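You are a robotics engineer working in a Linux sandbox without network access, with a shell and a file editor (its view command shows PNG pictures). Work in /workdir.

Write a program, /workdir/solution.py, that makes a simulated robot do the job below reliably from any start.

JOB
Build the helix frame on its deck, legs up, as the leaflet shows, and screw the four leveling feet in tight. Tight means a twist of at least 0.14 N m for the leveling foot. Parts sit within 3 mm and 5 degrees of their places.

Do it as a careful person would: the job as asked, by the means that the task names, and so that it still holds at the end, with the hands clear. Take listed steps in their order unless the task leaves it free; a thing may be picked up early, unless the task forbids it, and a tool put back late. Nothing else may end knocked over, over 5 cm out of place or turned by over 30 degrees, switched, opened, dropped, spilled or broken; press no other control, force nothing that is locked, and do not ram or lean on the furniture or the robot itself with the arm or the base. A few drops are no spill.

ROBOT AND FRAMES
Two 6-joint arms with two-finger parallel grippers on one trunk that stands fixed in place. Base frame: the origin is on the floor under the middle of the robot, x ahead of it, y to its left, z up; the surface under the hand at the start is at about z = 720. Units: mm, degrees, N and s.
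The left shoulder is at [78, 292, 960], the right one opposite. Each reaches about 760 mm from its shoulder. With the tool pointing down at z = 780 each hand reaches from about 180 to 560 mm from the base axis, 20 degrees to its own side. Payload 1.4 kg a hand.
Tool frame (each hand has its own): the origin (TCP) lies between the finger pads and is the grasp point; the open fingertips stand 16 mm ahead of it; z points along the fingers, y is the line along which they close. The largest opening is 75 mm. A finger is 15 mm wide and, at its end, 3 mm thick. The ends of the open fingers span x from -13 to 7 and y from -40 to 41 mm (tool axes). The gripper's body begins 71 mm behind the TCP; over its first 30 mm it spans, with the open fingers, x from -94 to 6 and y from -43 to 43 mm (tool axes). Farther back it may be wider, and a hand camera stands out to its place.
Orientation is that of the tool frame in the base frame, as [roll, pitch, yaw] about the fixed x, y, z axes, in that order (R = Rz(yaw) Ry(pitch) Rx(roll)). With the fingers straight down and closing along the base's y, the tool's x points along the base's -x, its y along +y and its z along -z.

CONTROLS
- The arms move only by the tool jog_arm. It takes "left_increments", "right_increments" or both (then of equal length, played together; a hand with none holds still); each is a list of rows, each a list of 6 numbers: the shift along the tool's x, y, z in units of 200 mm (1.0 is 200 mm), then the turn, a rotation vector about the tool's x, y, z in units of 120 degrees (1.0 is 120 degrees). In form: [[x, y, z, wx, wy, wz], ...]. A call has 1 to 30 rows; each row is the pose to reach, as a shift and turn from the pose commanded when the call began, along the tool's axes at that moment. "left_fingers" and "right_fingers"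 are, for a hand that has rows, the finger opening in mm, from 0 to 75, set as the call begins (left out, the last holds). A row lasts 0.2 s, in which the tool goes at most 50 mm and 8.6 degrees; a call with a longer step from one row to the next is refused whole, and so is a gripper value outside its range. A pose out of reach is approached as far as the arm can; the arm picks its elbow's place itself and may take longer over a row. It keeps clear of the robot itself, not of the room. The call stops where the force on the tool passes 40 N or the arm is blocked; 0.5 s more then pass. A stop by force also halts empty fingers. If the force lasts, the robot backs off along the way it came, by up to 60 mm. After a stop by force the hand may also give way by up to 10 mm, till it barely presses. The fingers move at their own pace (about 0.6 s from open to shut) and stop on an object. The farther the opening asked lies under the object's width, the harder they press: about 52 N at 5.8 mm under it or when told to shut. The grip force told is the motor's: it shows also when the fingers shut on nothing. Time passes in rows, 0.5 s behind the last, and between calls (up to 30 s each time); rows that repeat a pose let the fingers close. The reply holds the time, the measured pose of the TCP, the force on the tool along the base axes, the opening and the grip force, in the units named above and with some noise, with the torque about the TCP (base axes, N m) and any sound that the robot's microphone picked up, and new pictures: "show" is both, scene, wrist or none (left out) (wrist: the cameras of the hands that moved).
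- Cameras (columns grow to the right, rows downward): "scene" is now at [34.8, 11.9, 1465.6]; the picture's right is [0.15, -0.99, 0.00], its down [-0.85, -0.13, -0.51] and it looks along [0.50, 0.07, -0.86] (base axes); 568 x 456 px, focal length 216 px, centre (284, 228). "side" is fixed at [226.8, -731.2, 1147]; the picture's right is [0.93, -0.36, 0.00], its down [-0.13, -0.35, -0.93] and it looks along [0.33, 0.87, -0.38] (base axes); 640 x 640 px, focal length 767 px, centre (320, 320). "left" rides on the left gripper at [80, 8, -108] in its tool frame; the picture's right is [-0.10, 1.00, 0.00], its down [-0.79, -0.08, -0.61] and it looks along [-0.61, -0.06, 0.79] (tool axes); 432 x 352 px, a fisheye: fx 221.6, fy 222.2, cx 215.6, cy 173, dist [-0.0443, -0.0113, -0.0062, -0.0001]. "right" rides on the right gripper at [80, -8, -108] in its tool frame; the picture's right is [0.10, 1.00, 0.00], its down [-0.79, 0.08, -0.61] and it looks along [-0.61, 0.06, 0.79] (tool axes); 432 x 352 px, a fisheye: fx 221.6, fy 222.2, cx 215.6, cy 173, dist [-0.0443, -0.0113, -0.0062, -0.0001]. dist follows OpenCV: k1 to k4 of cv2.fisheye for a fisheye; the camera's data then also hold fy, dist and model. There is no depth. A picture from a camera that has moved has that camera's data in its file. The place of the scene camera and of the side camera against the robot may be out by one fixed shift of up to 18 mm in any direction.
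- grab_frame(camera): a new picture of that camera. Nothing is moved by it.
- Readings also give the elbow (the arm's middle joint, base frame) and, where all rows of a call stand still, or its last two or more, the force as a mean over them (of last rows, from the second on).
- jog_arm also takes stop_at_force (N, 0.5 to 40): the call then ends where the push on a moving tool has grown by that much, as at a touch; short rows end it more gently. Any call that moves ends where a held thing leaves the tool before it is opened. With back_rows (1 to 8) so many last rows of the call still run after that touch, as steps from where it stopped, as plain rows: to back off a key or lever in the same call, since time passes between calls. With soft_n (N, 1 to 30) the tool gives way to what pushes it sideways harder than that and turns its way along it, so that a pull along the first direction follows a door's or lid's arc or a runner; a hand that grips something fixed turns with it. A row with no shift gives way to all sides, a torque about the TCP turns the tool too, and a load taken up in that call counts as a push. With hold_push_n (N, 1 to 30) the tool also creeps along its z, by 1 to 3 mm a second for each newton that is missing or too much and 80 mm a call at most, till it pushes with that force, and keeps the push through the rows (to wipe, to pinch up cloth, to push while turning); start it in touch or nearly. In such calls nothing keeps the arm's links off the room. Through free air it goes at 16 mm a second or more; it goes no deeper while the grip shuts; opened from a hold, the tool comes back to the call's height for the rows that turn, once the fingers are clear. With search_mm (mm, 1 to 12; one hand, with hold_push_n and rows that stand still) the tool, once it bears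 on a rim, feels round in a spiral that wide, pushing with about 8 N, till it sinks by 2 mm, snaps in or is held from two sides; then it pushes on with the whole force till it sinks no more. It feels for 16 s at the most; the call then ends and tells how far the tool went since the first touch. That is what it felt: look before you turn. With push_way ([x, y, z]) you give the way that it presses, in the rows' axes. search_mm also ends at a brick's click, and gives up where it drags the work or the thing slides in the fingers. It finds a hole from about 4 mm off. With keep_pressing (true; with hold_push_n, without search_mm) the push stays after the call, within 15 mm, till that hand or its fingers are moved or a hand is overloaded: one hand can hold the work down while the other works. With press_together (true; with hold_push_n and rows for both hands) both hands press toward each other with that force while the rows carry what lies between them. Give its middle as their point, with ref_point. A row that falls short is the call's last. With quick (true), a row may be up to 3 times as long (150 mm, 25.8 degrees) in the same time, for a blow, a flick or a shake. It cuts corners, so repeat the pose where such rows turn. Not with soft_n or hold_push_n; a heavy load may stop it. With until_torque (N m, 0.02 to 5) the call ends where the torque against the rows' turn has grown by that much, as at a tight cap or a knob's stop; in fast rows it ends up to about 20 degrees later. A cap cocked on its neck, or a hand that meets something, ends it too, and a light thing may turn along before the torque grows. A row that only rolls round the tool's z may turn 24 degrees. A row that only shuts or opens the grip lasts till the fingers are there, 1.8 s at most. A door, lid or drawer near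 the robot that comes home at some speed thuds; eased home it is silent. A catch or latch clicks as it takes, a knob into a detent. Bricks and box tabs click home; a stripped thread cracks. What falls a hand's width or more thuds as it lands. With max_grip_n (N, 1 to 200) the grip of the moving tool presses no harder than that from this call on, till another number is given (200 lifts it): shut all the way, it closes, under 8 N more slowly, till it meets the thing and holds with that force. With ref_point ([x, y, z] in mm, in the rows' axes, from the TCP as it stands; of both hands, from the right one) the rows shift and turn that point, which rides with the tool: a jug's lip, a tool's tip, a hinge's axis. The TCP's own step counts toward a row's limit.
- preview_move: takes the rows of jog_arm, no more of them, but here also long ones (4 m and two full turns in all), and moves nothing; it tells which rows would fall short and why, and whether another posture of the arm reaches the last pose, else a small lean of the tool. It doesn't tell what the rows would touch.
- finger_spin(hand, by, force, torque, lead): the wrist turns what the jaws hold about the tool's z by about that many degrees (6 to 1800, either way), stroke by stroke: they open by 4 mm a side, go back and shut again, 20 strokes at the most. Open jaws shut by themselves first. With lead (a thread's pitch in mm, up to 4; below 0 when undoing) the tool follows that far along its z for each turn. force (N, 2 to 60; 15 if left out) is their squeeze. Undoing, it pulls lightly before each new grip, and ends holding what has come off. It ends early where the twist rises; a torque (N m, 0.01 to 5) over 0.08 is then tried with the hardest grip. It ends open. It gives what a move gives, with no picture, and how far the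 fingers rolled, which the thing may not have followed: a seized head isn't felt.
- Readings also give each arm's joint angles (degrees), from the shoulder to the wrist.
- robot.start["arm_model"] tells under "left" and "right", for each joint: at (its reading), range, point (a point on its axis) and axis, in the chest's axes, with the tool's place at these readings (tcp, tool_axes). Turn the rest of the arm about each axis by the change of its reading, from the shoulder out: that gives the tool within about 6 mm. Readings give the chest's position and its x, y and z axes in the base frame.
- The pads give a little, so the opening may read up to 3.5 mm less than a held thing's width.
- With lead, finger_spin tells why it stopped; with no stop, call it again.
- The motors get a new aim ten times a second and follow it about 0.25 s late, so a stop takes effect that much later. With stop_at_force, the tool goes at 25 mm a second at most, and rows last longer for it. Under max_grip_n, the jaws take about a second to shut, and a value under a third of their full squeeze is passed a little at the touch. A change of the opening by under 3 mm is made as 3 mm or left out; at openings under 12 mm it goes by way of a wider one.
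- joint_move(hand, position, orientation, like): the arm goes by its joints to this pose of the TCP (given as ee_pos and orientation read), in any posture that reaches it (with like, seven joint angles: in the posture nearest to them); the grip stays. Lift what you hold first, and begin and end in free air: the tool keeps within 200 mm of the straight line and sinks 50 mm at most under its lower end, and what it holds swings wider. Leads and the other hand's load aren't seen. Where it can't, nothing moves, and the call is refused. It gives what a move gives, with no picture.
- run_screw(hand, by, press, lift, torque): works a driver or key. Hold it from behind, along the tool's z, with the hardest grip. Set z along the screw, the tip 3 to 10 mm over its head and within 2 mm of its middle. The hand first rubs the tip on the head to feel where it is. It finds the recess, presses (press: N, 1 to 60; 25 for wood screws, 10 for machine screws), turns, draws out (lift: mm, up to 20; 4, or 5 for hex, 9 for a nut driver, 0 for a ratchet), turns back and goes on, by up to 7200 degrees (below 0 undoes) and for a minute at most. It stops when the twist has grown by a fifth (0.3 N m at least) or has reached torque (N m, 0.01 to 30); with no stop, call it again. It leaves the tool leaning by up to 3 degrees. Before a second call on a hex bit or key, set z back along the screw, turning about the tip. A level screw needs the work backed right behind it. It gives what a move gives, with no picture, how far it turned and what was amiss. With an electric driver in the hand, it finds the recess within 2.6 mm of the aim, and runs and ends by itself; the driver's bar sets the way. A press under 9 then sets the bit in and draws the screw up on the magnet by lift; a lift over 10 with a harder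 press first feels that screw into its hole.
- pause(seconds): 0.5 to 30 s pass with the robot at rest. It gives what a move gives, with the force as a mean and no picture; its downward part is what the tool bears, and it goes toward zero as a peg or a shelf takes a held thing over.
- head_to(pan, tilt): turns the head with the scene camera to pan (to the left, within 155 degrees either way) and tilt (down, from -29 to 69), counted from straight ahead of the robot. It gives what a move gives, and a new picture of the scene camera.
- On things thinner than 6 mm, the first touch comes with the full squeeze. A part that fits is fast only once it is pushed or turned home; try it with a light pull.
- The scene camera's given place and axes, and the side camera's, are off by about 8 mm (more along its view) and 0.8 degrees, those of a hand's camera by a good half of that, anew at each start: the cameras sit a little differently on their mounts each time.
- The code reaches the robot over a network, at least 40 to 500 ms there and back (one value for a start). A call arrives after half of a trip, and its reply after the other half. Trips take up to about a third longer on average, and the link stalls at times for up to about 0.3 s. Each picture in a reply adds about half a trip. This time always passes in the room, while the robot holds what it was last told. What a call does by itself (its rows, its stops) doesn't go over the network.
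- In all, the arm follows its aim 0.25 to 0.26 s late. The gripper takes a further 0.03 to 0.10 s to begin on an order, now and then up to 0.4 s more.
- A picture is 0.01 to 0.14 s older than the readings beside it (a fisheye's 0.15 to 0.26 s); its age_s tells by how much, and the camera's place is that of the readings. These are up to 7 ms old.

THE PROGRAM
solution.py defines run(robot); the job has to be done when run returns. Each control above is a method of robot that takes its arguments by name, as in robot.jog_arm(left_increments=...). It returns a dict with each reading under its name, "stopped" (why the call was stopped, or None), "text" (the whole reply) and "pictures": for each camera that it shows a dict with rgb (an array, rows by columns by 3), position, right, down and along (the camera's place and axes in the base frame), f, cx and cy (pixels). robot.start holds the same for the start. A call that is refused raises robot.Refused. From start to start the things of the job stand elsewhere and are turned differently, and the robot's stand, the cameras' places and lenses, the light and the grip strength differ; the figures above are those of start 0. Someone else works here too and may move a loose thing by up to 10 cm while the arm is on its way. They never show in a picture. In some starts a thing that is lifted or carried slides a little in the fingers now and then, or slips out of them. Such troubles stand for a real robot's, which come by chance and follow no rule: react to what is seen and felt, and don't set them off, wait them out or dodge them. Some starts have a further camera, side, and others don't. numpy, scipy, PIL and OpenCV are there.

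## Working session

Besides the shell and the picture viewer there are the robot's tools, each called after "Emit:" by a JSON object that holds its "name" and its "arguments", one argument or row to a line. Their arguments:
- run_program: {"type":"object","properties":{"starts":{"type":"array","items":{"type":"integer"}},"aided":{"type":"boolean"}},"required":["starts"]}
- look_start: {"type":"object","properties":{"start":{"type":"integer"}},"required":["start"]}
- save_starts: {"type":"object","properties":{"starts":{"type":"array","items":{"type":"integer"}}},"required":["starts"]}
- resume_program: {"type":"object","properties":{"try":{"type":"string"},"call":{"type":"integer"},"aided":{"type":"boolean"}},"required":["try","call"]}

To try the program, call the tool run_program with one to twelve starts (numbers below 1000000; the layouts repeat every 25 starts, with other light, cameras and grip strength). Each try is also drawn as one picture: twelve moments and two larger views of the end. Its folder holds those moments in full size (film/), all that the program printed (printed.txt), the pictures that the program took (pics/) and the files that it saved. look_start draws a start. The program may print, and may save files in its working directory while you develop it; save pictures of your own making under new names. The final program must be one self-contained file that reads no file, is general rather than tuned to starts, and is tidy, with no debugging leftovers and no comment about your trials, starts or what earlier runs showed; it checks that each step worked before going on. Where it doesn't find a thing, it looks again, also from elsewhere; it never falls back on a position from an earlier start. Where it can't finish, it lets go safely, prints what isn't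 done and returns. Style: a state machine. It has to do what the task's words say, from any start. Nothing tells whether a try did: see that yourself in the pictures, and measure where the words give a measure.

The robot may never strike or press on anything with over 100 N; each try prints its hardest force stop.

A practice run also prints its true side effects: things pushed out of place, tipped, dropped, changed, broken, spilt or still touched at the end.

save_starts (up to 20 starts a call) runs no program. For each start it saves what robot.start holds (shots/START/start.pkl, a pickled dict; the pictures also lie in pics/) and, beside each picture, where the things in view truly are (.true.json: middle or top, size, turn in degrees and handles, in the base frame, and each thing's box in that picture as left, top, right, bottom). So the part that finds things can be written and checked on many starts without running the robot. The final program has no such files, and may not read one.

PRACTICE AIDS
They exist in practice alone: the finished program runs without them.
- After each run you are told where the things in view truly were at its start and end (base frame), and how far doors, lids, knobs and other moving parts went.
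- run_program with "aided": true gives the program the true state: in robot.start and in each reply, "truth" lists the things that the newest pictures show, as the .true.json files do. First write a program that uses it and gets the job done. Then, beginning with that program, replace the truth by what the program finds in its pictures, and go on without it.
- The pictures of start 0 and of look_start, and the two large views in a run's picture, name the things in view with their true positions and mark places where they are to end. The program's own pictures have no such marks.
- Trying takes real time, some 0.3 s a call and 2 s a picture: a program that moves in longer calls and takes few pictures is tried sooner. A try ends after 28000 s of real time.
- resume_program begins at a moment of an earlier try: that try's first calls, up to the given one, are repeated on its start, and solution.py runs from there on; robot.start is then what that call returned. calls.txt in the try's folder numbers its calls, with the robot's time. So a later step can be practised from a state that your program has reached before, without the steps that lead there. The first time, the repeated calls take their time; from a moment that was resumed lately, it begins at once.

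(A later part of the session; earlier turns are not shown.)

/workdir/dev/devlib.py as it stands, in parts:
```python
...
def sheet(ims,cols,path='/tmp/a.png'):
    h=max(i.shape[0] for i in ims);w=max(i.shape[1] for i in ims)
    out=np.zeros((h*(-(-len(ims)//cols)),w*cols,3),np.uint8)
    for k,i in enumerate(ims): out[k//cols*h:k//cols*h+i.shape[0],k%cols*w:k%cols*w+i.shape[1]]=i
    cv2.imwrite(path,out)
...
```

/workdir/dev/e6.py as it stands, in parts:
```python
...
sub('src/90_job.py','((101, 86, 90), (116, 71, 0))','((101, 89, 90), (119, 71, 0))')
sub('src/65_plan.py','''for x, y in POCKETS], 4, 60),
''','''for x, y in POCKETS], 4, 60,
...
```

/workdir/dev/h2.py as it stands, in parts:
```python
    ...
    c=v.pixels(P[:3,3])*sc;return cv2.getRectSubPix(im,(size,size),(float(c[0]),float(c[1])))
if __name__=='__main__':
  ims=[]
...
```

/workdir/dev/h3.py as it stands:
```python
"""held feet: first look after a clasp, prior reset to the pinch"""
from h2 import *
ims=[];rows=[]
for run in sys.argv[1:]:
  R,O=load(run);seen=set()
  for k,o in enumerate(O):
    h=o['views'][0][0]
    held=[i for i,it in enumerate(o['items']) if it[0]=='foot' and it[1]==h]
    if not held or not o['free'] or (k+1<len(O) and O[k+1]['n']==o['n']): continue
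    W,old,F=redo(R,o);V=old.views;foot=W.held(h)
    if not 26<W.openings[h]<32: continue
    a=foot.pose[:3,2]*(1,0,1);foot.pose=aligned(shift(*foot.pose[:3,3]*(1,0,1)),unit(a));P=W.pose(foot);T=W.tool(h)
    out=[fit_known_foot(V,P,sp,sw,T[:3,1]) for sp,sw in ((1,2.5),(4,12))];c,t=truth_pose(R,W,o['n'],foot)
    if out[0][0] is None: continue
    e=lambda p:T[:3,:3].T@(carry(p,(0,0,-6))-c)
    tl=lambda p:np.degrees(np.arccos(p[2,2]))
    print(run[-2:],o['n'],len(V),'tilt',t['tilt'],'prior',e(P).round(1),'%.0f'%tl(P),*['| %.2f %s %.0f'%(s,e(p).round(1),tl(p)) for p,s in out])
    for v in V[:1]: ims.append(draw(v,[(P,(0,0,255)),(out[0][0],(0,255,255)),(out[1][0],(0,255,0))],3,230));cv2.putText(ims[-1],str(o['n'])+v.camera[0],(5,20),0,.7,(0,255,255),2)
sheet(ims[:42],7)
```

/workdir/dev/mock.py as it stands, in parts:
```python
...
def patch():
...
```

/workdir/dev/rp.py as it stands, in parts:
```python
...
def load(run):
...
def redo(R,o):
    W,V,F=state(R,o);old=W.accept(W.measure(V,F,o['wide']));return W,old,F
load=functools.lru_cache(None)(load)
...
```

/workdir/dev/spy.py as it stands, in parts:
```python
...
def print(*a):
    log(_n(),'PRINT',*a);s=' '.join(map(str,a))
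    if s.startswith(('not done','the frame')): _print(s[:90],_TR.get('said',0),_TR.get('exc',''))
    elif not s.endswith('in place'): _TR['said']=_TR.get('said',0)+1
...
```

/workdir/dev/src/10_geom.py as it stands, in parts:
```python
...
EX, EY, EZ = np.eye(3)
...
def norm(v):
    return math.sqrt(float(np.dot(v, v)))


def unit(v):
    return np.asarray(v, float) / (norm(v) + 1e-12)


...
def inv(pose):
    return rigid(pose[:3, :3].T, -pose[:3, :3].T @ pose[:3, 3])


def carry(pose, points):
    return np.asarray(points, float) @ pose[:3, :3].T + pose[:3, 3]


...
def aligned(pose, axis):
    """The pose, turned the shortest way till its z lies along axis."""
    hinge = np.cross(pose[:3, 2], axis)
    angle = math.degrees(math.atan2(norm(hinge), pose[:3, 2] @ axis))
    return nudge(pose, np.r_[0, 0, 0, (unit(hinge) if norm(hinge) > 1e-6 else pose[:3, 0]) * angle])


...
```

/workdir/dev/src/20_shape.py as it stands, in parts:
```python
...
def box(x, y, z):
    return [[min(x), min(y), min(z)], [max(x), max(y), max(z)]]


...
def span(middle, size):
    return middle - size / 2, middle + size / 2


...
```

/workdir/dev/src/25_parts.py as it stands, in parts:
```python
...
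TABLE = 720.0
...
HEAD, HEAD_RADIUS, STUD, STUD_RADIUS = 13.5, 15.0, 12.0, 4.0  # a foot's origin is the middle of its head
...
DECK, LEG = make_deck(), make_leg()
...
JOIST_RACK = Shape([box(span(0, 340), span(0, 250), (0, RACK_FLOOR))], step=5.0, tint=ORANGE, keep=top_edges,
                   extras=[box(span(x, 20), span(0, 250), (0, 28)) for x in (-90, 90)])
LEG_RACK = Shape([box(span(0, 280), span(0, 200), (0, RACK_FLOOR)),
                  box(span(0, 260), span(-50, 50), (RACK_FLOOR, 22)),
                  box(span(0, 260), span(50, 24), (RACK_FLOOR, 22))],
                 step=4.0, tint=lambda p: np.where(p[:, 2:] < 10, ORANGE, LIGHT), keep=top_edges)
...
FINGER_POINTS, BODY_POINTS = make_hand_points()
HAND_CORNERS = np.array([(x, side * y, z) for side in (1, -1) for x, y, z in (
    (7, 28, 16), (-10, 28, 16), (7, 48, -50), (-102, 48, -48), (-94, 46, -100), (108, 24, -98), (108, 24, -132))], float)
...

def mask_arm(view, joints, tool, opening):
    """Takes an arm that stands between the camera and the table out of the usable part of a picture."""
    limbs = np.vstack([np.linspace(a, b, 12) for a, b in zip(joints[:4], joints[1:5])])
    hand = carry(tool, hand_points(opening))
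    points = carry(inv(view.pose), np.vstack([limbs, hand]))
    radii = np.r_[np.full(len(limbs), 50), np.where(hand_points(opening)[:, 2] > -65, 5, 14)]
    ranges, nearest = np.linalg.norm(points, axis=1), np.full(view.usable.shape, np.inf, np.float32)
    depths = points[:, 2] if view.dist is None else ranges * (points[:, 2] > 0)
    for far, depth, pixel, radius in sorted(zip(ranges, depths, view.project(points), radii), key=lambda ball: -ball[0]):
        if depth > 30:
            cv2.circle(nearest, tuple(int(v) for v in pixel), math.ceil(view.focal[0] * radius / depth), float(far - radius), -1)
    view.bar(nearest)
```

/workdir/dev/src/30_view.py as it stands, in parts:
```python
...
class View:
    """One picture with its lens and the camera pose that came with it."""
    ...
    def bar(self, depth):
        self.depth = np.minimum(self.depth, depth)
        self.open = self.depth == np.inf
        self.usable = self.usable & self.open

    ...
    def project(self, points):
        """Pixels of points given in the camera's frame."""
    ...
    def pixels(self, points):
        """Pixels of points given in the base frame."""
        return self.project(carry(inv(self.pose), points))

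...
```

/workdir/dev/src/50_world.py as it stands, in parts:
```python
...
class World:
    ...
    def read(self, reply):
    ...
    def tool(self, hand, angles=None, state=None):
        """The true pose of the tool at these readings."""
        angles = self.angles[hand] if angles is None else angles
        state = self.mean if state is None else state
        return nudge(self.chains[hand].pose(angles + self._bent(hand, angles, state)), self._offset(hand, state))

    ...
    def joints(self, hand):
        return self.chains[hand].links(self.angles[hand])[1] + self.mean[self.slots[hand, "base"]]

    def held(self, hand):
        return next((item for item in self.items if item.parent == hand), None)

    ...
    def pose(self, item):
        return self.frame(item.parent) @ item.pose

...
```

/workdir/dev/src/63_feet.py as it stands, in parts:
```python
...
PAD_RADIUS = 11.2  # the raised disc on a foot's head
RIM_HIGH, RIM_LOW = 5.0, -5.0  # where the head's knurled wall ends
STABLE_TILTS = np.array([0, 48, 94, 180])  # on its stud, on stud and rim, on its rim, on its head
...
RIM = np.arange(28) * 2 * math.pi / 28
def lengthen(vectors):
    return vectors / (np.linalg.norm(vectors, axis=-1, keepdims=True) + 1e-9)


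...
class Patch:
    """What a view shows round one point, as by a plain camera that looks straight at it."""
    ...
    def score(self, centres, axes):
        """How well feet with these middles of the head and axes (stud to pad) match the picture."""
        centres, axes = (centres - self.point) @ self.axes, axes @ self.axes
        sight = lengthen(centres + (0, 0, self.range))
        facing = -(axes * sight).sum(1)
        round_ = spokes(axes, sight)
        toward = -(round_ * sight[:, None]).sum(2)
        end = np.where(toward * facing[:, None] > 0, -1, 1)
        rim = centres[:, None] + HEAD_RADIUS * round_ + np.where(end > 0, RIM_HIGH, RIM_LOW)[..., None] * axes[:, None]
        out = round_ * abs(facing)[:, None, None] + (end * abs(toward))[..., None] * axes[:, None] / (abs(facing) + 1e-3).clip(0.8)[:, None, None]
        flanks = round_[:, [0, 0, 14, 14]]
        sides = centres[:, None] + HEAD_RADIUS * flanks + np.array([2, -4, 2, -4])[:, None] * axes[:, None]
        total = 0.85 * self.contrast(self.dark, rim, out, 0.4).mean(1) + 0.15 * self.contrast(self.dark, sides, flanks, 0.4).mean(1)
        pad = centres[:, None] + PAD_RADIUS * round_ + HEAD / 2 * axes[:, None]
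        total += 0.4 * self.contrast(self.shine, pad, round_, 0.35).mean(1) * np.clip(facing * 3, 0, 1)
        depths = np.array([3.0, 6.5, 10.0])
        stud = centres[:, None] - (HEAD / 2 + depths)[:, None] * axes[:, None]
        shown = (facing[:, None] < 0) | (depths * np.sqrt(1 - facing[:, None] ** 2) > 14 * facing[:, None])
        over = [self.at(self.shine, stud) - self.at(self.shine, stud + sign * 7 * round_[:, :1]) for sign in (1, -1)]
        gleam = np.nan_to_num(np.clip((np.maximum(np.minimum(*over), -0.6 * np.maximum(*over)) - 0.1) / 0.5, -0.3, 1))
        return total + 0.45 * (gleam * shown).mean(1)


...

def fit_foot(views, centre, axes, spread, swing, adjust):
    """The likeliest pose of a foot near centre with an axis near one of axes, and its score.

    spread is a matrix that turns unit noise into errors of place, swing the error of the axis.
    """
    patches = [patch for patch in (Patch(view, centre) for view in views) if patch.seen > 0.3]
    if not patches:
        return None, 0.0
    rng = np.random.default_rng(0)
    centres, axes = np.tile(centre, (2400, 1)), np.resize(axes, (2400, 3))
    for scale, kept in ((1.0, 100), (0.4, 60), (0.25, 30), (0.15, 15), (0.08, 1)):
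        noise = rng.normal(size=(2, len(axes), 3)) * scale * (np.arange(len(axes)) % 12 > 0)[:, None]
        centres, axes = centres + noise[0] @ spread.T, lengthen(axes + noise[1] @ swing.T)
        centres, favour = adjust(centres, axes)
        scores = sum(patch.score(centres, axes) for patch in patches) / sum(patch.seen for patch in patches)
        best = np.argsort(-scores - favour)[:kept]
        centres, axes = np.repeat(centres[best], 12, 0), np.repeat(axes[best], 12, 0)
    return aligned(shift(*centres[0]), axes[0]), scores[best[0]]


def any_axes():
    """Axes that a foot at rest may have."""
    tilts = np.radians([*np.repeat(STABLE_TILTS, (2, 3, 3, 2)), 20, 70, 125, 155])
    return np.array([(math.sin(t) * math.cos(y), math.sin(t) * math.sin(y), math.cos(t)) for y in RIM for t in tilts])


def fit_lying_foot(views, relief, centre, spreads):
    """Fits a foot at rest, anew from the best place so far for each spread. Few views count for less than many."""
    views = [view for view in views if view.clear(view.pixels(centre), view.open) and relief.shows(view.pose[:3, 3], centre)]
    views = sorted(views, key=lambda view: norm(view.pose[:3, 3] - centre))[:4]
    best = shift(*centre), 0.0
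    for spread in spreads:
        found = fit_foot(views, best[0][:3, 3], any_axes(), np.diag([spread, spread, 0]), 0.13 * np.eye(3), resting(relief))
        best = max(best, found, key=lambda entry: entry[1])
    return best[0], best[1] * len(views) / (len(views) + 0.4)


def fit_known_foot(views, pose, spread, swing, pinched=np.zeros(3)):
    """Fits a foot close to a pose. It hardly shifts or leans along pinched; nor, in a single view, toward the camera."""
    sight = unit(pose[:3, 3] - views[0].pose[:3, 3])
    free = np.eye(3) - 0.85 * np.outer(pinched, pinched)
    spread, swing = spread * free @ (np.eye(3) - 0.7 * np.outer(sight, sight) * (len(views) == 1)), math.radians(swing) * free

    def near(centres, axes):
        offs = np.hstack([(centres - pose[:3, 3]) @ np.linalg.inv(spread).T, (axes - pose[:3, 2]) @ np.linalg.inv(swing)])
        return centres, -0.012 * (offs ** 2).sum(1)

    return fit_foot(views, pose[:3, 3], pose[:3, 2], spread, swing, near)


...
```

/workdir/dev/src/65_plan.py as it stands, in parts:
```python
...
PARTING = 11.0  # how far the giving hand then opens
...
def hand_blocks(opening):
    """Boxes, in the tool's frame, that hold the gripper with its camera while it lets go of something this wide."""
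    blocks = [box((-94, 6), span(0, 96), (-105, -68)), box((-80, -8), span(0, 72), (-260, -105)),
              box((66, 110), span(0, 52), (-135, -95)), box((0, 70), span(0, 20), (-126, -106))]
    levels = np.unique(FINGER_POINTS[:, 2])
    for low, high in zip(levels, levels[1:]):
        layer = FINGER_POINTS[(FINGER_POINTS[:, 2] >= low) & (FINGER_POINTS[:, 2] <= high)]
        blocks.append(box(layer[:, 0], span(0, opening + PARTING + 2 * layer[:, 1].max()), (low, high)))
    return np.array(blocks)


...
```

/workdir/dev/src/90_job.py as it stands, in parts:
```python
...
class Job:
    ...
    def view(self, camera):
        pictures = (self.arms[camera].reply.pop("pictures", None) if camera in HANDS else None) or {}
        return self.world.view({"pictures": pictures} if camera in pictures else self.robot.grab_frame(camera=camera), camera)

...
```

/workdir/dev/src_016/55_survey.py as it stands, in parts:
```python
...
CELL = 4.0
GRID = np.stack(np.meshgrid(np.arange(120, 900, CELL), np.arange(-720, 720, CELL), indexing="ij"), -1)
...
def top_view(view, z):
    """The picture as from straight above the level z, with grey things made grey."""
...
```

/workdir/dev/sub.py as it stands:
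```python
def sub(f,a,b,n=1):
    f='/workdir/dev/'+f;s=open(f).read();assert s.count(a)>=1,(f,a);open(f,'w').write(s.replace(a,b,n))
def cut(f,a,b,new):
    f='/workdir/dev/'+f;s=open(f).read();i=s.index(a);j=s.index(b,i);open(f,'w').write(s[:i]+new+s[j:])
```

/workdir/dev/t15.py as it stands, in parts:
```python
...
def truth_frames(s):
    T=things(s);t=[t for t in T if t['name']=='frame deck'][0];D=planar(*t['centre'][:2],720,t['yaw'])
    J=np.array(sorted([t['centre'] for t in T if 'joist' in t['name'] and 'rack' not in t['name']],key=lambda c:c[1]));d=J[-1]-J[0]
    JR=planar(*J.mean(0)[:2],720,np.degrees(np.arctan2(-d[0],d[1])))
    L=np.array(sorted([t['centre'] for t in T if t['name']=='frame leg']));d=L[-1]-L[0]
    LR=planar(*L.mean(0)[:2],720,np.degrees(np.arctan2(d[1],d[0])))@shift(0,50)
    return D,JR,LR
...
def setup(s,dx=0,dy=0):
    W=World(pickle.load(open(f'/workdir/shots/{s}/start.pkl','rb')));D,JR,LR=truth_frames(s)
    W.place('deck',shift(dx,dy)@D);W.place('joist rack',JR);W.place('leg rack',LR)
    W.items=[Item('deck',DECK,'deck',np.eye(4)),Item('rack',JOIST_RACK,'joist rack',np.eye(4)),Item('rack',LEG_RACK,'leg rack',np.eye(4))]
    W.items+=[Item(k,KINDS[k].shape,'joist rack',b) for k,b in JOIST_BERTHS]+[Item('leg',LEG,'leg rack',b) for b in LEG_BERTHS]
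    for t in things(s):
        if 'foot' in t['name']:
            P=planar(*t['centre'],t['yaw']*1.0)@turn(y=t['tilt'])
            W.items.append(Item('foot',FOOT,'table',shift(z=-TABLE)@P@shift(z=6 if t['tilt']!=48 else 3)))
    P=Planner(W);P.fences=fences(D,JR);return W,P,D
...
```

```bash
cd /workdir/dev; cat > hb2.py <<'E'
from devlib import *
import devlib
from scipy.optimize import minimize
H=pickle.load(open('hb.pkl','rb'))
def best(h,swing,rng=None):
    rng=np.random.default_rng(0);pt=h['patch'];c=np.tile(h['p'],(1200,1));a=np.tile(EZ,(1200,1));s=unit(h['p']-h['eye']);S=2*(np.eye(3)+np.outer(s,s))
    for scale,kept in ((1,60),(.4,40),(.2,20),(.1,20),(.05,1)):
        n=rng.normal(size=(2,len(c),3))*scale*(np.arange(len(c))%12>0)[:,None];c=c+n[0]@S;a=lengthen(a+n[1]*np.radians(swing))
        sc=pt.score(c,a)/pt.seen;b=np.argsort(-sc)[:kept];c,a=np.repeat(c[b],12,0),np.repeat(a[b],12,0)
    u=unit(EZ-(EZ@s)*s)
    return (c[0]-h['p'])@s,(c[0]-h['p'])@u,sc[b[0]],np.degrees(a[0]@unit(s*(1,1,0))),np.degrees(np.arccos(-s[2]))
if __name__=='__main__':
  for r,hi,lo,pad in ((15,5,-5,11.2),(14.6,5,-5,11.2),(14.6,4,-6,11.2),(14.6,4,-6.5,11.6),(14.6,3,-6.5,11.6),(14.6,4,-6.5,10.8)):
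    devlib.HEAD_RADIUS,devlib.RIM_HIGH,devlib.RIM_LOW,devlib.PAD_RADIUS=r,hi,lo,pad
    A=np.array([best(h,0) for h in H]);B=np.array([best(h,8) for h in H]);print(r,hi,lo,pad)
    for lo_,hi_ in ((0,20),(20,32),(32,50),(50,95)):
        m=(A[:,4]>=lo_)&(A[:,4]<hi_)
        if m.any(): print('   ',lo_,m.sum(),'along %.1f±%.1f up %.1f±%.1f score %.2f'%(A[m,0].mean(),A[m,0].std(),A[m,1].mean(),A[m,1].std(),A[m,2].mean()),'| free: lean %.1f±%.1f along %.1f±%.1f score %.2f'%(B[m,3].mean(),B[m,3].std(),B[m,0].mean(),B[m,0].std(),B[m,2].mean()))
E
time python3 hb2.py
cat > v2.py <<'E'
from devlib import *
H=pickle.load(open('hb.pkl','rb'));H.sort(key=lambda h:unit(h['p']-h['eye'])[2]);ims=[]
for h in H[::3]:
    g=np.nan_to_num(np.exp(h['patch'].shine),nan=0)[35:106,35:106];g=np.clip(255*(g/np.percentile(g,90))**.6,0,255).astype(np.uint8);im=cv2.cvtColor(cv2.resize(g,None,fx=4,fy=4,interpolation=cv2.INTER_CUBIC),cv2.COLOR_GRAY2BGR)
    cv2.putText(im,'%.0f r%.0f'%(np.degrees(np.arccos(-unit(h['p']-h['eye'])[2])),h['patch'].range),(5,20),0,.7,(0,255,255),2);ims.append(im)
sheet(ims,5)
E
python3 v2.py
```

```text
15 5 -5 11.2
    0 3 along 6.3±2.5 up 0.6±1.1 score 1.29 | free: lean -9.5±2.8 along 4.0±3.8 score 1.34
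    20 14 along 4.7±2.4 up -0.4±0.7 score 1.35 | free: lean -1.6±4.4 along 4.5±2.4 score 1.35
    32 26 along 5.3±4.8 up -0.4±1.2 score 1.23 | free: lean -0.9±3.9 along 4.6±3.9 score 1.25
    50 31 along 1.3±4.7 up -0.6±0.9 score 1.09 | free: lean -2.0±4.8 along 3.5±3.8 score 1.14
14.6 5 -5 11.2
    0 3 along 5.2±3.5 up 0.5±1.1 score 1.31 | free: lean -5.1±0.6 along 0.4±3.6 score 1.34
    20 14 along 1.0±2.6 up -0.4±0.8 score 1.35 | free: lean -3.2±6.1 along 1.7±2.7 score 1.36
    32 26 along 2.8±4.6 up -0.5±1.1 score 1.23 | free: lean -1.6±4.8 along 1.8±4.2 score 1.25
    50 31 along 1.1±4.7 up -0.7±1.0 score 1.11 | free: lean -3.6±5.7 along 2.0±4.2 score 1.15
14.6 4 -6 11.2
    0 3 along 4.2±3.3 up 0.7±1.1 score 1.31 | free: lean -5.6±2.0 along 0.1±3.4 score 1.34
    20 14 along 0.1±1.9 up -0.1±0.8 score 1.35 | free: lean -4.0±3.5 along 1.8±2.7 score 1.36
    32 26 along 1.4±4.8 up -0.1±1.1 score 1.19 | free: lean -6.0±6.2 along 3.6±4.3 score 1.24
    50 31 along 0.1±5.3 up -0.2±1.2 score 1.10 | free: lean -4.0±6.2 along 2.9±4.0 score 1.15
14.6 4 -6.5 11.6
    0 3 along 4.8±4.7 up 0.5±0.9 score 1.31 | free: lean -5.3±3.7 along 2.2±4.3 score 1.33
    20 14 along 2.4±2.6 up -0.0±0.8 score 1.34 | free: lean -6.2±5.5 along 3.0±3.4 score 1.35
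    32 26 along 3.6±4.1 up -0.0±1.1 score 1.17 | free: lean -9.5±7.3 along 4.3±4.4 score 1.22
    50 31 along 3.4±4.6 up 0.1±0.8 score 1.09 | free: lean -2.9±5.5 along 3.3±3.7 score 1.14
14.6 3 -6.5 11.6
    0 3 along 4.2±6.0 up 0.7±1.0 score 1.31 | free: lean -7.5±4.1 along 1.2±3.3 score 1.33
    20 14 along 1.2±3.0 up 0.1±0.8 score 1.30 | free: lean -9.5±6.2 along 2.3±3.4 score 1.35
    32 26 along 0.4±4.9 up 0.4±1.0 score 1.10 | free: lean -13.3±6.7 along 3.1±4.3 score 1.20
    50 31 along 1.1±4.6 up 0.2±1.5 score 1.05 | free: lean -5.0±5.9 along 3.8±3.9 score 1.13
14.6 4 -6.5 10.8
    0 3 along 0.6±4.7 up 0.7±0.8 score 1.29 | free: lean -5.2±1.1 along -1.8±3.8 score 1.34
    20 14 along -0.7±2.3 up -0.2±0.7 score 1.34 | free: lean -5.5±4.5 along 0.7±2.3 score 1.36
    32 26 along 0.7±4.8 up -0.1±1.1 score 1.20 | free: lean -4.8±4.6 along 3.6±4.0 score 1.25
    50 31 along 2.7±4.9 up 0.1±0.9 score 1.11 | free: lean -3.8±4.8 along 3.4±4.1 score 1.15
real	0m21.994s
user	0m20.261s
sys	0m1.889s
```

View /tmp/a.png

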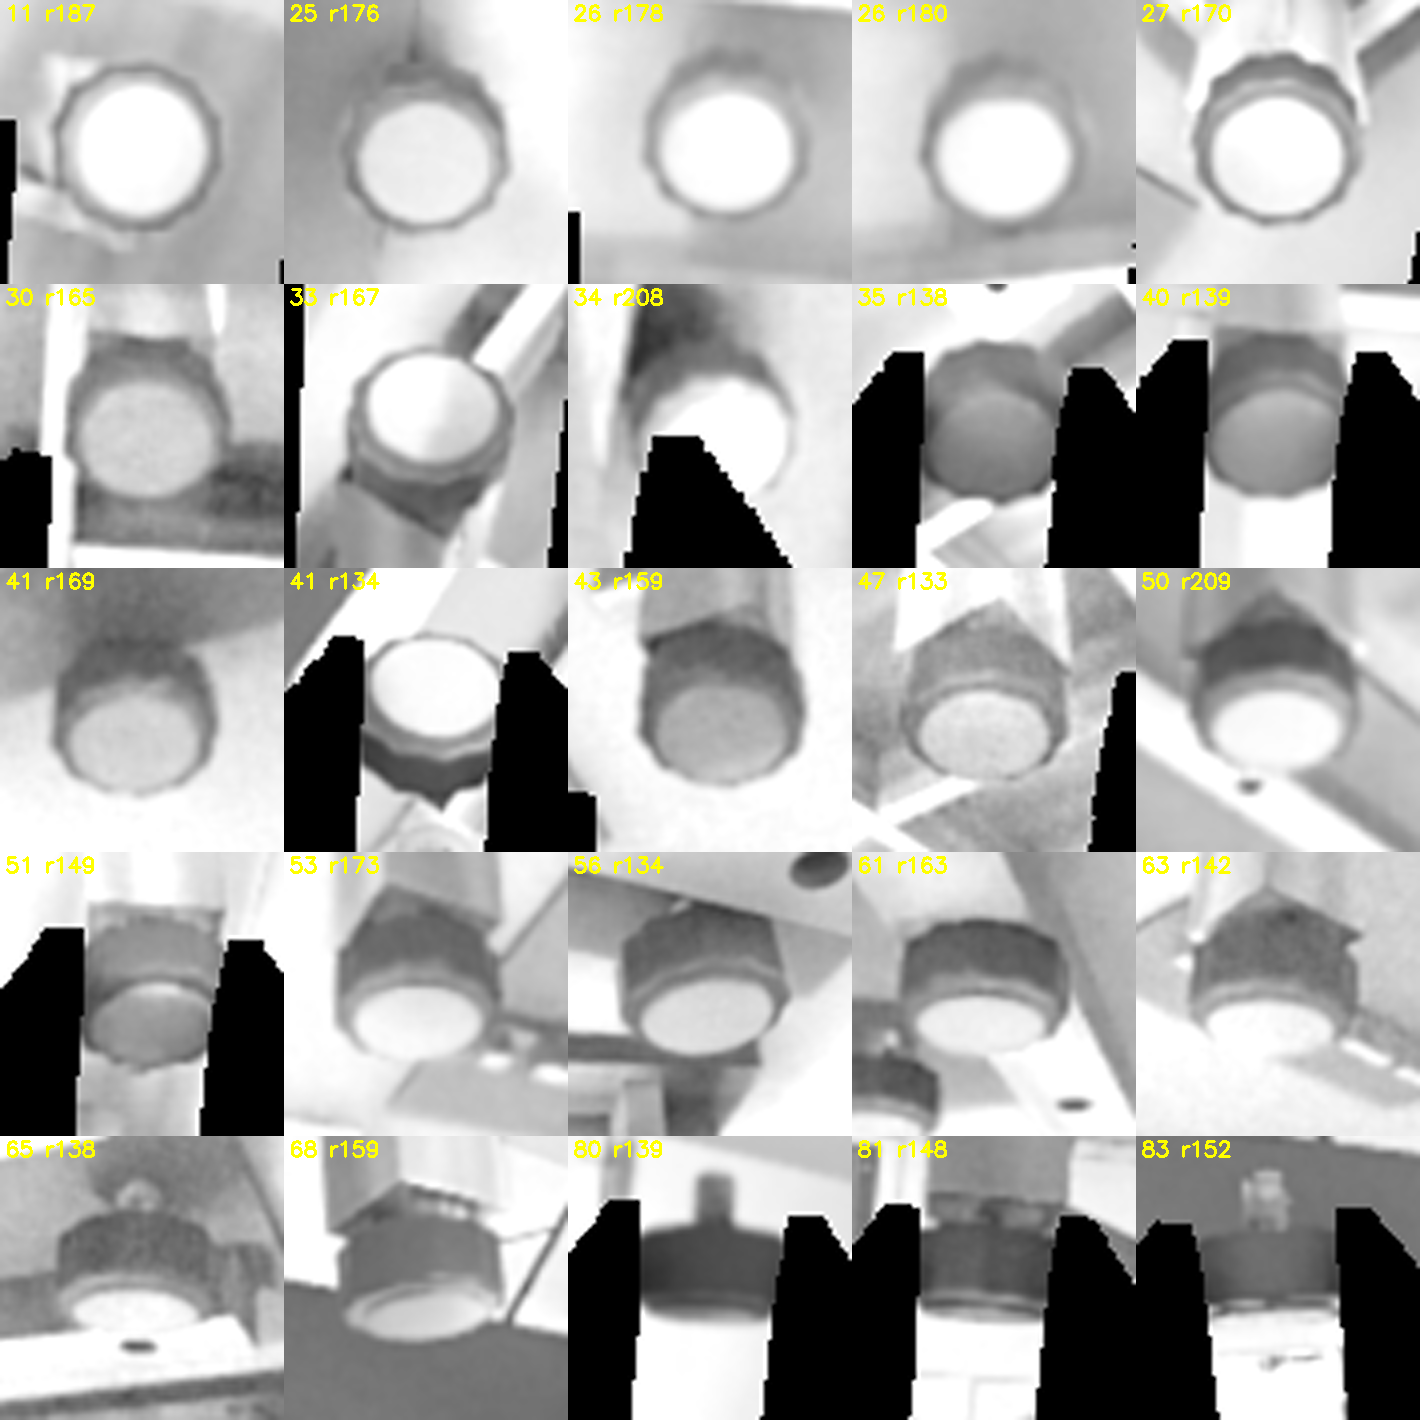

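```bash
cd /workdir/dev; cat > v3.py <<'E'
from t15 import *
ims=[]
for s in range(25):
    st=pickle.load(open(f'/workdir/shots/{s}/start.pkl','rb'));v=View(st['pictures']['scene']);im,cl=top_view(v,TABLE);im=np.clip(im*150,0,255).astype(np.uint8)[:,:,::-1].copy();im[~cl]=0
    D,JR,LR=truth_frames(s);P=np.vstack([carry(F,S.blocks[0]) for F,S in ((D,DECK),(JR,JOIST_RACK),(LR,LEG_RACK))])
    px=np.rint((P[:,1::-1]-GRID[0,0,::-1])/CELL).astype(np.int32);cv2.polylines(im,[cv2.convexHull(px)],True,(0,255,0));im=im[::-1,::-1].copy();cv2.putText(im,str(s),(5,20),0,.7,(0,255,255),2);ims.append(im)
sheet(ims,5)
E
python3 v3.py 2>&1 | tail -3
```

```text
(no output)
```

View /tmp/a.png

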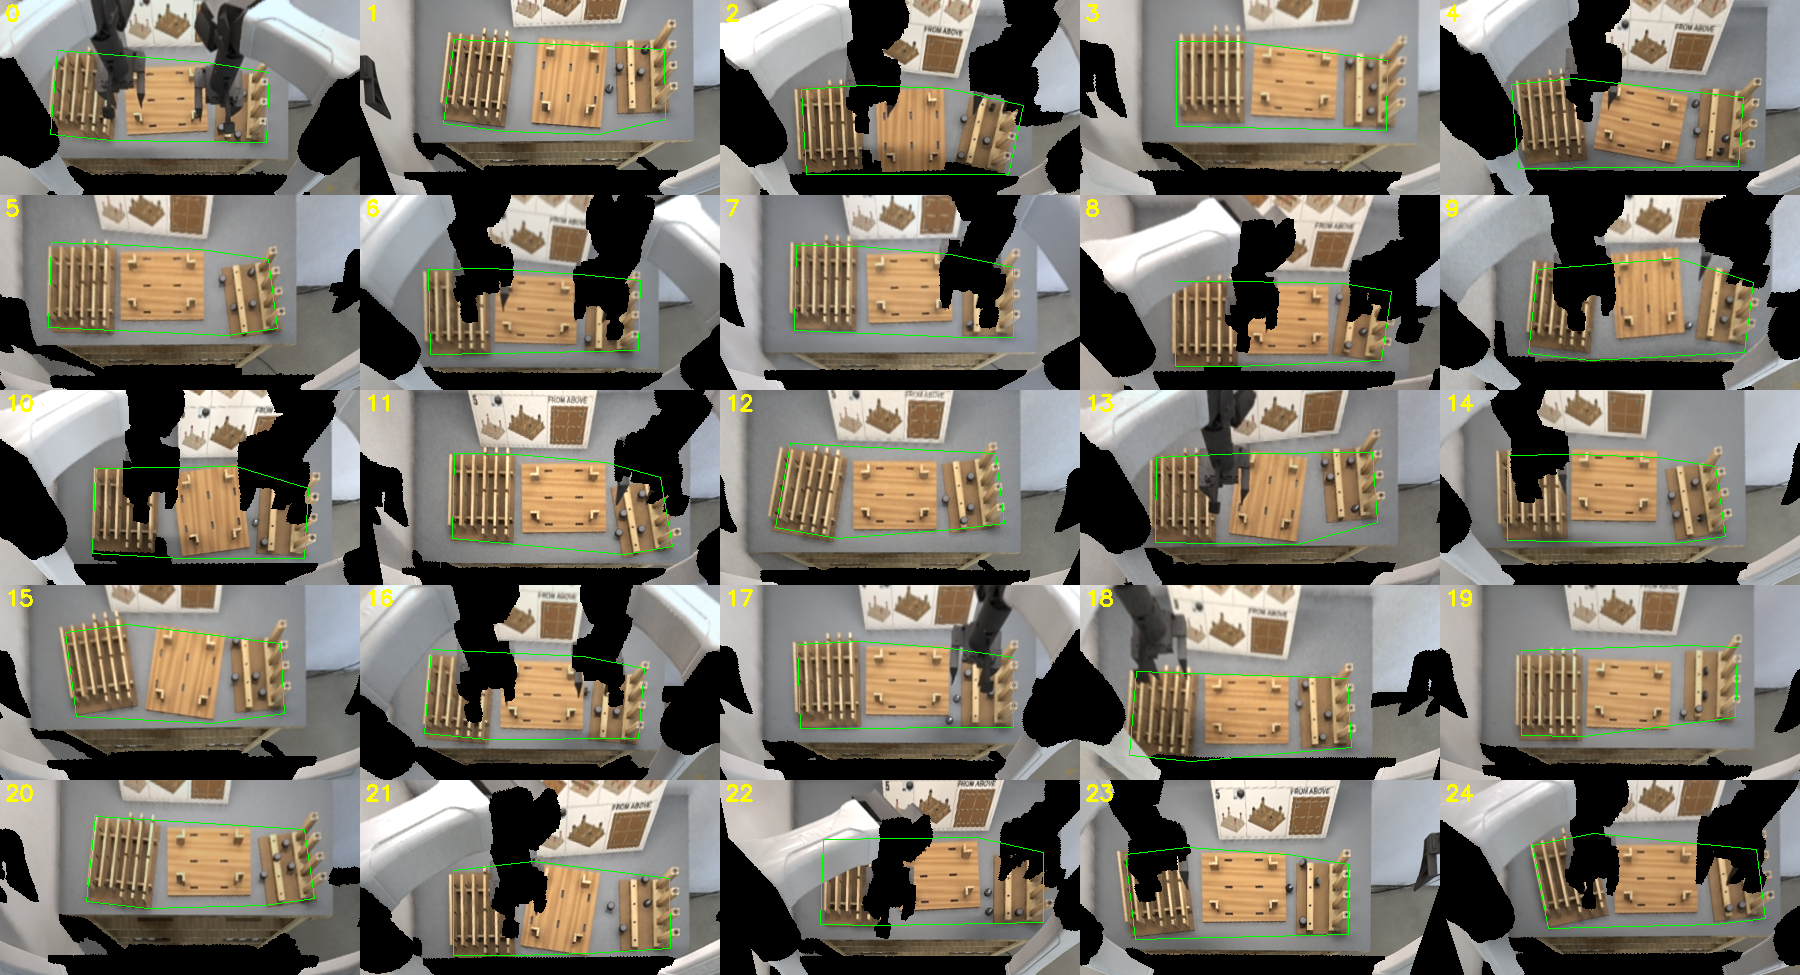

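```bash
cd /workdir/dev; cat > e1.py <<'E'
from sub import *
cut('src/25_parts.py','def mask_arm','    view.bar(nearest)','''def mask_arm(view, joints, tool, opening):
    """Takes an arm that stands between the camera and the table out of the usable part of a picture."""
    eye, nearest, shapes = inv(view.pose), np.full(view.usable.shape, np.inf, np.float32), []
    limbs = np.vstack([np.linspace(a, b, 12) for a, b in zip(joints[:4], joints[1:5])])
    for middles, radius in ((limbs, 50), (carry(tool, BODY_POINTS), 14)):
        shapes += [middle + radius * aligned(np.eye(4), unit(middle))[:3, :2] @ RING for middle in carry(eye, middles)[..., None]]
    shapes += [carry(eye @ tool, (layer + (0, opening / 2, 0)) * (1, side, 1)).T for layer in FINGER_LAYERS for side in (1, -1)]
    for far, shape in sorted(((np.linalg.norm(shape, axis=0).min(), shape.T) for shape in shapes), key=lambda entry: -entry[0]):
        if shape[:, 2].mean() > 10:
            cv2.fillConvexPoly(nearest, cv2.convexHull(np.rint(view.project(shape)).astype(np.int32)), far)
    view.usable = view.usable & (ndimage.minimum_filter(nearest, 7) == np.inf)
''')
s=open('/workdir/dev/src/25_parts.py').read()
s=s.replace('''        shapes += [middle + radius * aligned(np.eye(4), unit(middle))[:3, :2] @ RING for middle in carry(eye, middles)[..., None]]
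    shapes += [carry(eye @ tool, (layer + (0, opening / 2, 0)) * (1, side, 1)).T for layer in FINGER_LAYERS for side in (1, -1)]
    for far, shape in sorted(((np.linalg.norm(shape, axis=0).min(), shape.T) for shape in shapes), key=lambda entry: -entry[0]):
        if shape[:, 2].mean() > 10:
            cv2.fillConvexPoly(nearest, cv2.convexHull(np.rint(view.project(shape)).astype(np.int32)), far)
''','''        shapes += [middle + radius * BALL for middle in carry(eye, middles)]
    shapes += [carry(eye @ tool, (layer + (0, opening / 2, 0)) * (1, side, 1)) for layer in FINGER_LAYERS for side in (1, -1)]
    for far, shape in sorted(zip([np.linalg.norm(shape, axis=1).min() for shape in shapes], shapes), key=lambda entry: -entry[0]):
        if shape[:, 2].min() > 1:
            cv2.fillConvexPoly(nearest, cv2.convexHull(np.rint(view.project(shape)).astype(np.int32)), far)
''')
s=s.replace('''HAND_CORNERS =''','''FINGER_LAYERS = [FINGER_POINTS[np.isin(FINGER_POINTS[:, 2], levels)] for levels in itertools.pairwise(np.unique(FINGER_POINTS[:, 2]))]
BALL = np.array([unit(np.array(corner)) for corner in itertools.product((-1, 0, 1), repeat=3) if any(corner)]) * 1.05
HAND_CORNERS =''',1)
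open('/workdir/dev/src/25_parts.py','w').write(s)
sub('src/65_plan.py','''    levels = np.unique(FINGER_POINTS[:, 2])
    for low, high in zip(levels, levels[1:]):
        layer = FINGER_POINTS[(FINGER_POINTS[:, 2] >= low) & (FINGER_POINTS[:, 2] <= high)]
        blocks.append(box(layer[:, 0], span(0, opening + PARTING + 2 * layer[:, 1].max()), (low, high)))
    return np.array(blocks)''','''    return np.array(blocks + [box(x, span(0, opening + PARTING + 2 * y.max()), z) for x, y, z in map(np.transpose, FINGER_LAYERS)])''')
sub('src/63_feet.py','''RIM_HIGH, RIM_LOW = 5.0, -5.0  # where the head's knurled wall ends''','''RIM_RADIUS, RIM_HIGH, RIM_LOW = 14.5, 5.0, -5.3  # the head's knurled wall''')
sub('src/63_feet.py','rim = centres[:, None] + HEAD_RADIUS * round_','rim = centres[:, None] + RIM_RADIUS * round_')
sub('src/63_feet.py','sides = centres[:, None] + HEAD_RADIUS * flanks','sides = centres[:, None] + RIM_RADIUS * flanks')
sub('src/63_feet.py','''def fit_foot(views, centre, axes, spread, swing, adjust):''','''def patches_of(views, centre):
    return [patch for patch in (Patch(view, centre) for view in views) if patch.seen > 0.3]


def fit_foot(patches, centre, axes, spread, swing, adjust):''')
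sub('src/63_feet.py','''    patches = [patch for patch in (Patch(view, centre) for view in views) if patch.seen > 0.3]
    if not patches:''','''    if not patches:''')
sub('src/63_feet.py','''        found = fit_foot(views, best[0][:3, 3], any_axes(),''','''        middle = best[0][:3, 3]
        found = fit_foot(patches_of(views, middle), middle, any_axes(),''')
cut('src/63_feet.py','def fit_known_foot','    def near(centres','''def fit_known_foot(views, pose, spread, swing, pinched=np.zeros(3)):
    """Fits a foot close to a pose. It hardly shifts or leans along pinched, and its distance from a camera is hardly seen."""
    patches = patches_of(views, pose[:3, 3])
    free = np.eye(3) - 0.85 * np.outer(pinched, pinched)
    shown = sum((np.eye(3) - np.outer(patch.axes[:, 2], patch.axes[:, 2]) for patch in patches), 0.07 * np.eye(3))
    spread, swing = spread * free @ shown @ np.linalg.inv(shown + 0.25 * np.eye(3)) * 1.2, math.radians(swing) * free

''')
sub('src/63_feet.py','return fit_foot(views, pose[:3, 3], pose[:3, 2], spread, swing, near)','return fit_foot(patches, pose[:3, 3], pose[:3, 2], spread, swing, near)')
E
python3 e1.py; grep -n "def box" -A4 src/20_shape.py; python3 h1.py | cut -c1-120; python3 h3.py 018_start4 018_start8; python3 h2.py 018_start4 220 232 234 240 018_start8 214 238 319 348 >/dev/null
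```

```text
7:def box(x, y, z):
8-    return [[min(x), min(y), min(z)], [max(x), max(y), max(z)]]
9-
10-
11-def corners(block):
018_start4 129 seen 1.00 | 0.72 [-1.36 -0.56 -0.78] ax 2 | 0.84 [ 0.88 -0.9   0.94] ax 20
018_start4 134 seen 1.00 | 1.01 [-1.11  0.36 -0.39] ax 4 | 1.04 [-1.37  0.82 -1.09] ax 9
018_start4 163 seen 1.00 | 1.05 [ 1.02 -3.02  0.12] ax 1 | 1.04 [ 0.67 -3.32 -0.1 ] ax 4
018_start4 168 seen 1.00 | 0.77 [-0.2  -2.77 -0.37] ax 5 | 0.97 [-0.23 -3.41 -0.59] ax 20
018_start4 184 seen 1.00 | 1.09 [ 0.54 -2.02  0.  ] ax 3 | 1.12 [ 1.59 -2.61  1.97] ax 16
018_start4 189 seen 1.00 | 0.87 [-0.71 -0.29 -0.29] ax 1 | 0.96 [ 0.45 -1.06  1.43] ax 17
018_start4 206 seen 1.00 | 0.65 [-0.19 -2.86 -0.63] ax 6 | 0.88 [-0.21 -3.86 -0.1 ] ax 26
018_start8 146 seen 1.00 | 0.95 [-1.42  0.87 -0.49] ax 1 | 1.01 [-0.6   2.11  0.55] ax 11
018_start8 151 seen 1.00 | 1.20 [0.33 0.87 0.27] ax 2 | 1.19 [0.22 1.18 0.54] ax 1
018_start8 168 seen 1.00 | 1.03 [ 0.14 -0.52  0.02] ax 1 | 1.03 [ 0.01 -0.86  0.6 ] ax 1
018_start8 173 seen 1.00 | 0.61 [ 0.2  -0.45  0.31] ax 4 | 0.98 [ 2.28 -0.92  1.64] ax 17
018_start8 200 seen 1.00 | 0.79 [ 1.97 -1.5   0.6 ] ax 2 | 1.01 [ 1.83 -1.48  0.56] ax 29
t4 220 2 tilt 6 prior [-2.  -0.7 -2.4] 1 | 1.22 [ 0.2 -0.8 -1.5] 4 | 1.22 [-1.9 -0.4  1. ] 7
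t4 224 2 tilt 10 prior [-0.3  0.3 -2.4] 7 | 1.29 [-1.3  0.3  0.4] 7 | 1.30 [-1.6  0.6  0.7] 9
t4 228 2 tilt 3 prior [ 0.1 -0.2 -0.7] 5 | 1.23 [ 0.5 -0.3  0.4] 6 | 1.23 [-0.2 -0.4  0.6] 7
t4 232 2 tilt 8 prior [ 1.3 -0.4 -2.1] 11 | 1.02 [ 1.2 -0.5 -1.3] 12 | 1.04 [ 0.5 -0.5  0. ] 12
t4 234 2 tilt 8 prior [ 2.7 -0.1 -4. ] 10 | 0.82 [ 0.8 -0.1 -1.5] 10 | 0.92 [ 1.1  0.8 -0.7] 7
t4 240 2 tilt 11 prior [ 1.5 -0.4 -3.7] 14 | 1.10 [ 0.7 -0.4 -0.1] 14 | 1.13 [ 1.1 -0.  -0.1] 13
t8 214 2 tilt 4 prior [ 2.6 -1.4 -4.5] 0 | 1.02 [ 2.7 -1.5 -1.5] 1 | 1.18 [-0.2 -2.5  0.4] 0
t8 216 2 tilt 2 prior [ 1.1 -1.2  0.6] 2 | 1.12 [ 0.3 -1.2  1.1] 2 | 1.12 [-0.1 -1.3  1.6] 2
t8 221 2 tilt 1 prior [-0.1 -1.2  1.1] 1 | 0.88 [-0.8 -1.2  1. ] 1 | 0.92 [-1.8 -1.5  2.8] 3
t8 228 2 tilt 1 prior [ 1.2 -1.   0.9] 1 | 0.93 [ 1.2 -1.   1.4] 1 | 0.98 [1.3 0.1 0.3] 5
t8 235 2 tilt 1 prior [ 0.5 -1.1  1.3] 1 | 1.04 [-0.1 -1.1  1.8] 2 | 1.08 [-1.4 -1.2  3.1] 1
t8 238 2 tilt 1 prior [ 0.3 -1.4  1.5] 1 | 0.75 [ 0.2 -1.5  1.6] 3 | 0.81 [ 0.5 -0.5  0.2] 1
t8 243 2 tilt 1 prior [-0.8 -1.2  0.6] 1 | 1.14 [-0.1 -1.2  1.6] 1 | 1.13 [-0.4 -1.   1.9] 3
t8 245 2 tilt 2 prior [ 0.6 -1.3  1.4] 1 | 1.10 [ 0.6 -1.3  2.5] 1 | 1.12 [-0.1 -0.9  3. ] 1
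t8 249 2 tilt 1 prior [-0.  -1.2  2.3] 1 | 0.67 [-0.2 -1.2  2.4] 3 | 0.84 [ 0.2 -1.4  2.7] 11
t8 260 1 tilt 1 prior [-1.5 -0.7  1.1] 1 | 1.01 [-1.4 -0.6  1.1] 1 | 1.19 [-2.7 -0.8  0.4] 16
t8 261 1 tilt 9 prior [-3.8 -1.2  0.1] 7 | 1.20 [-4.  -1.3  0.1] 10 | 1.22 [-3.7 -1.3 -1.2] 13
t8 262 1 tilt 10 prior [-3.3 -0.6  1. ] 7 | 1.18 [-3.3 -0.6  1.2] 10 | 1.20 [-3.5 -0.6  0.2] 13
t8 266 1 tilt 11 prior [-4.  -1.1  0.6] 8 | 1.17 [-4.3 -1.   0.4] 10 | 1.19 [-4.9 -1.1  1. ] 13
t8 269 1 tilt 10 prior [-3.4 -1.1  1.5] 7 | 1.15 [-3.2 -1.1  1.6] 9 | 1.17 [-4.2 -1.2  1.8] 11
t8 283 2 tilt 10 prior [-1.1 -1.   2.9] 1 | 0.77 [-0.5 -1.1  3.4] 1 | 0.81 [-0.2 -0.9  3. ] 10
t8 287 2 tilt 9 prior [-2.6 -0.7  5.2] 12 | 0.84 [ 0.1 -0.7  2.7] 13 | 0.86 [ 0.7 -0.8  2.1] 13
t8 290 2 tilt 10 prior [-2.2 -0.6  6.2] 13 | 0.53 [-1.8 -0.5  6.4] 13 | 0.84 [ 1.1 -1.   2.5] 13
t8 296 2 tilt 12 prior [-2.4 -0.6  6.8] 15 | 0.61 [-2.  -0.6  7.8] 16 | 0.86 [ 0.7 -0.7  3.4] 15
t8 319 2 tilt 3 prior [-0.4  1.   1. ] 1 | 0.77 [1.  1.1 0.5] 4 | 0.97 [ 2.2  1.2 -1.3] 9
t8 321 2 tilt 2 prior [-0.   1.9  1.8] 2 | 0.65 [0.4 1.8 1.4] 2 | 0.67 [0.5 1.8 1.1] 1
t8 325 2 tilt 1 prior [-0.6  2.1  1.3] 3 | 0.83 [0.  2.1 1.5] 5 | 0.92 [-3.9  1.6  6.5] 3
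t8 338 2 tilt 8 prior [0.5 0.6 2.3] 1 | 1.09 [1.2 0.6 2.4] 3 | 1.25 [2.1 0.8 2. ] 10
t8 342 2 tilt 1 prior [-0.8  0.7  5.7] 4 | 0.83 [-0.2  0.8  3.6] 4 | 0.96 [0.7 0.8 2. ] 4
t8 344 2 tilt 2 prior [-1.6  0.9  4.9] 4 | 0.89 [-0.5  1.   2.7] 4 | 1.02 [-0.1  1.5  1.8] 4
t8 348 2 tilt 2 prior [-0.8  0.6  5.1] 3 | 0.96 [0.4 0.6 2.7] 3 | 1.02 [-0.   1.4  2.5] 6
```

View /tmp/a.png

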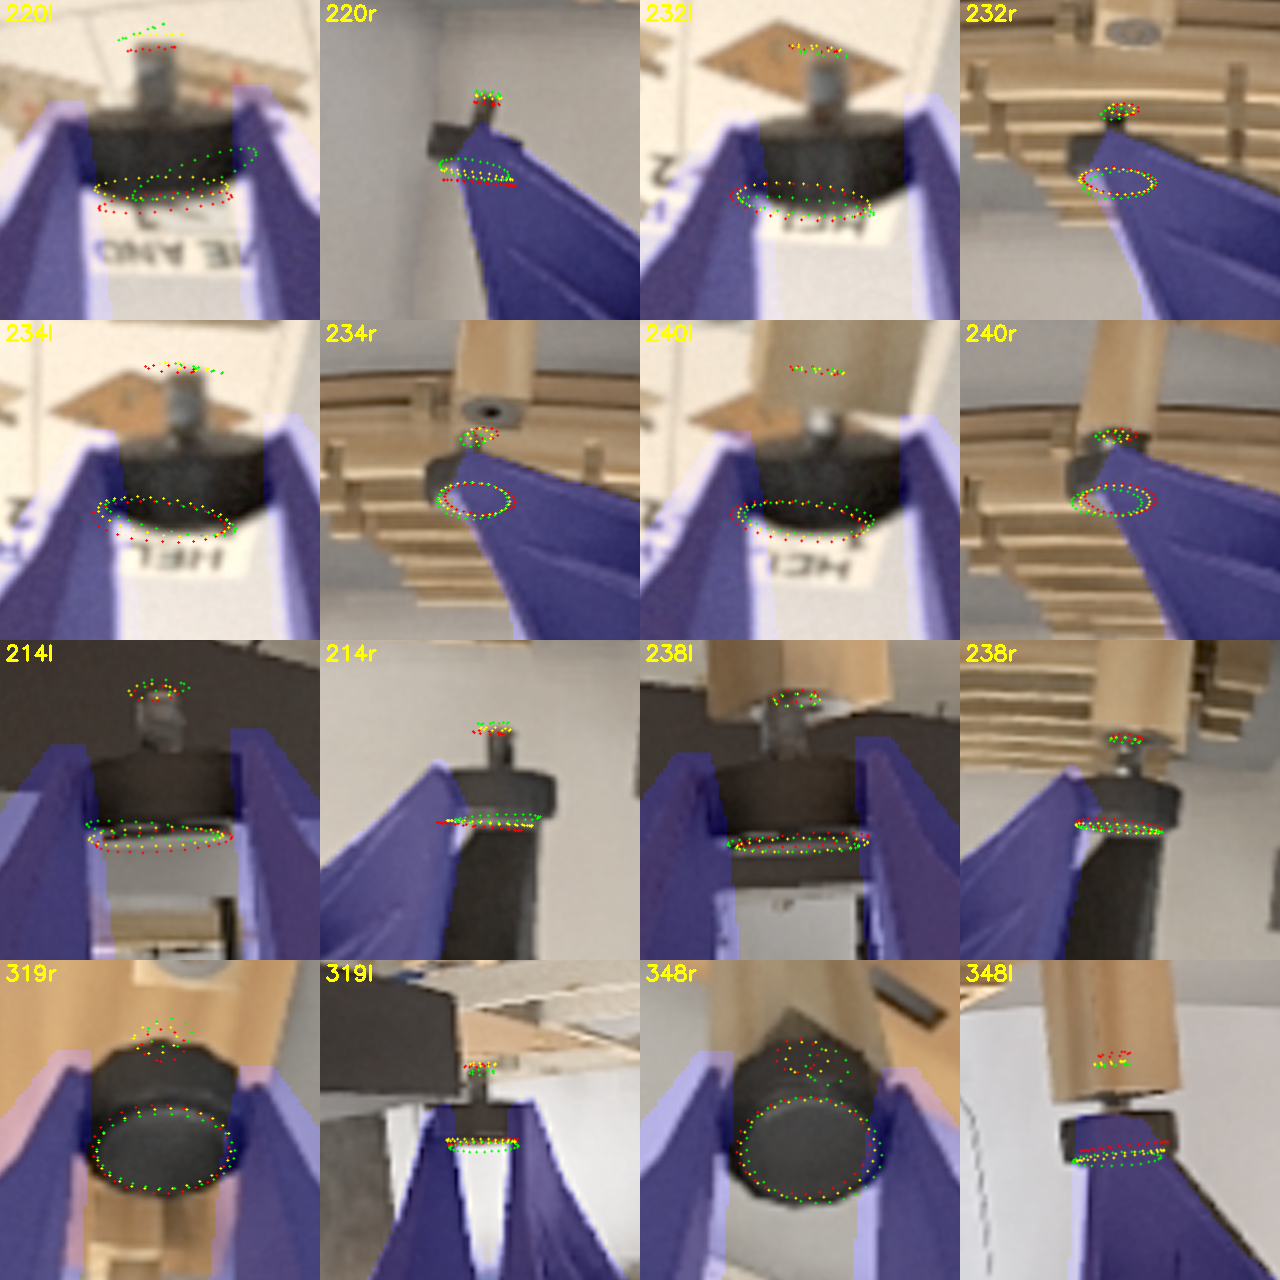

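```bash
cd /workdir/dev; cat > h5.py <<'E'
from h2 import *
R,O=load('018_start8');o=[o for o in O if o['n']==260][-1];W,old,F=redo(R,o);V=old.views;foot=W.held('right');P=W.pose(foot);T=W.tool('right');v=V[0]
ims=[]
for sp,sw in ((1,2.5),(4,12)):
    p,s=fit_known_foot(V,P,sp,sw,T[:3,1]);sc=12
    im=cv2.resize(v.rgb[:,:,::-1],None,fx=sc,fy=sc,interpolation=cv2.INTER_CUBIC).copy()
    for r,z,col in ((PAD_RADIUS,HEAD/2,(0,255,0)),(RIM_RADIUS,RIM_HIGH,(0,255,255)),(RIM_RADIUS,RIM_LOW,(0,0,255))):
        for q in v.pixels(carry(p,np.c_[r*np.cos(RIM),r*np.sin(RIM),0*RIM+z])): cv2.circle(im,tuple(int(a) for a in (q+.5)*sc),2,col,-1)
    c=v.pixels(P[:3,3])*sc;ims.append(cv2.getRectSubPix(im,(760,760),(float(c[0]),float(c[1]))));print(s,np.degrees(np.arccos(p[:3,2]@unit(v.pose[:3,3]-p[:3,3]))))
sheet(ims,2)
E
python3 h5.py
```

```text
1.0131559639513723 19.00192196400548
1.1893765497253908 4.39679492462553
```

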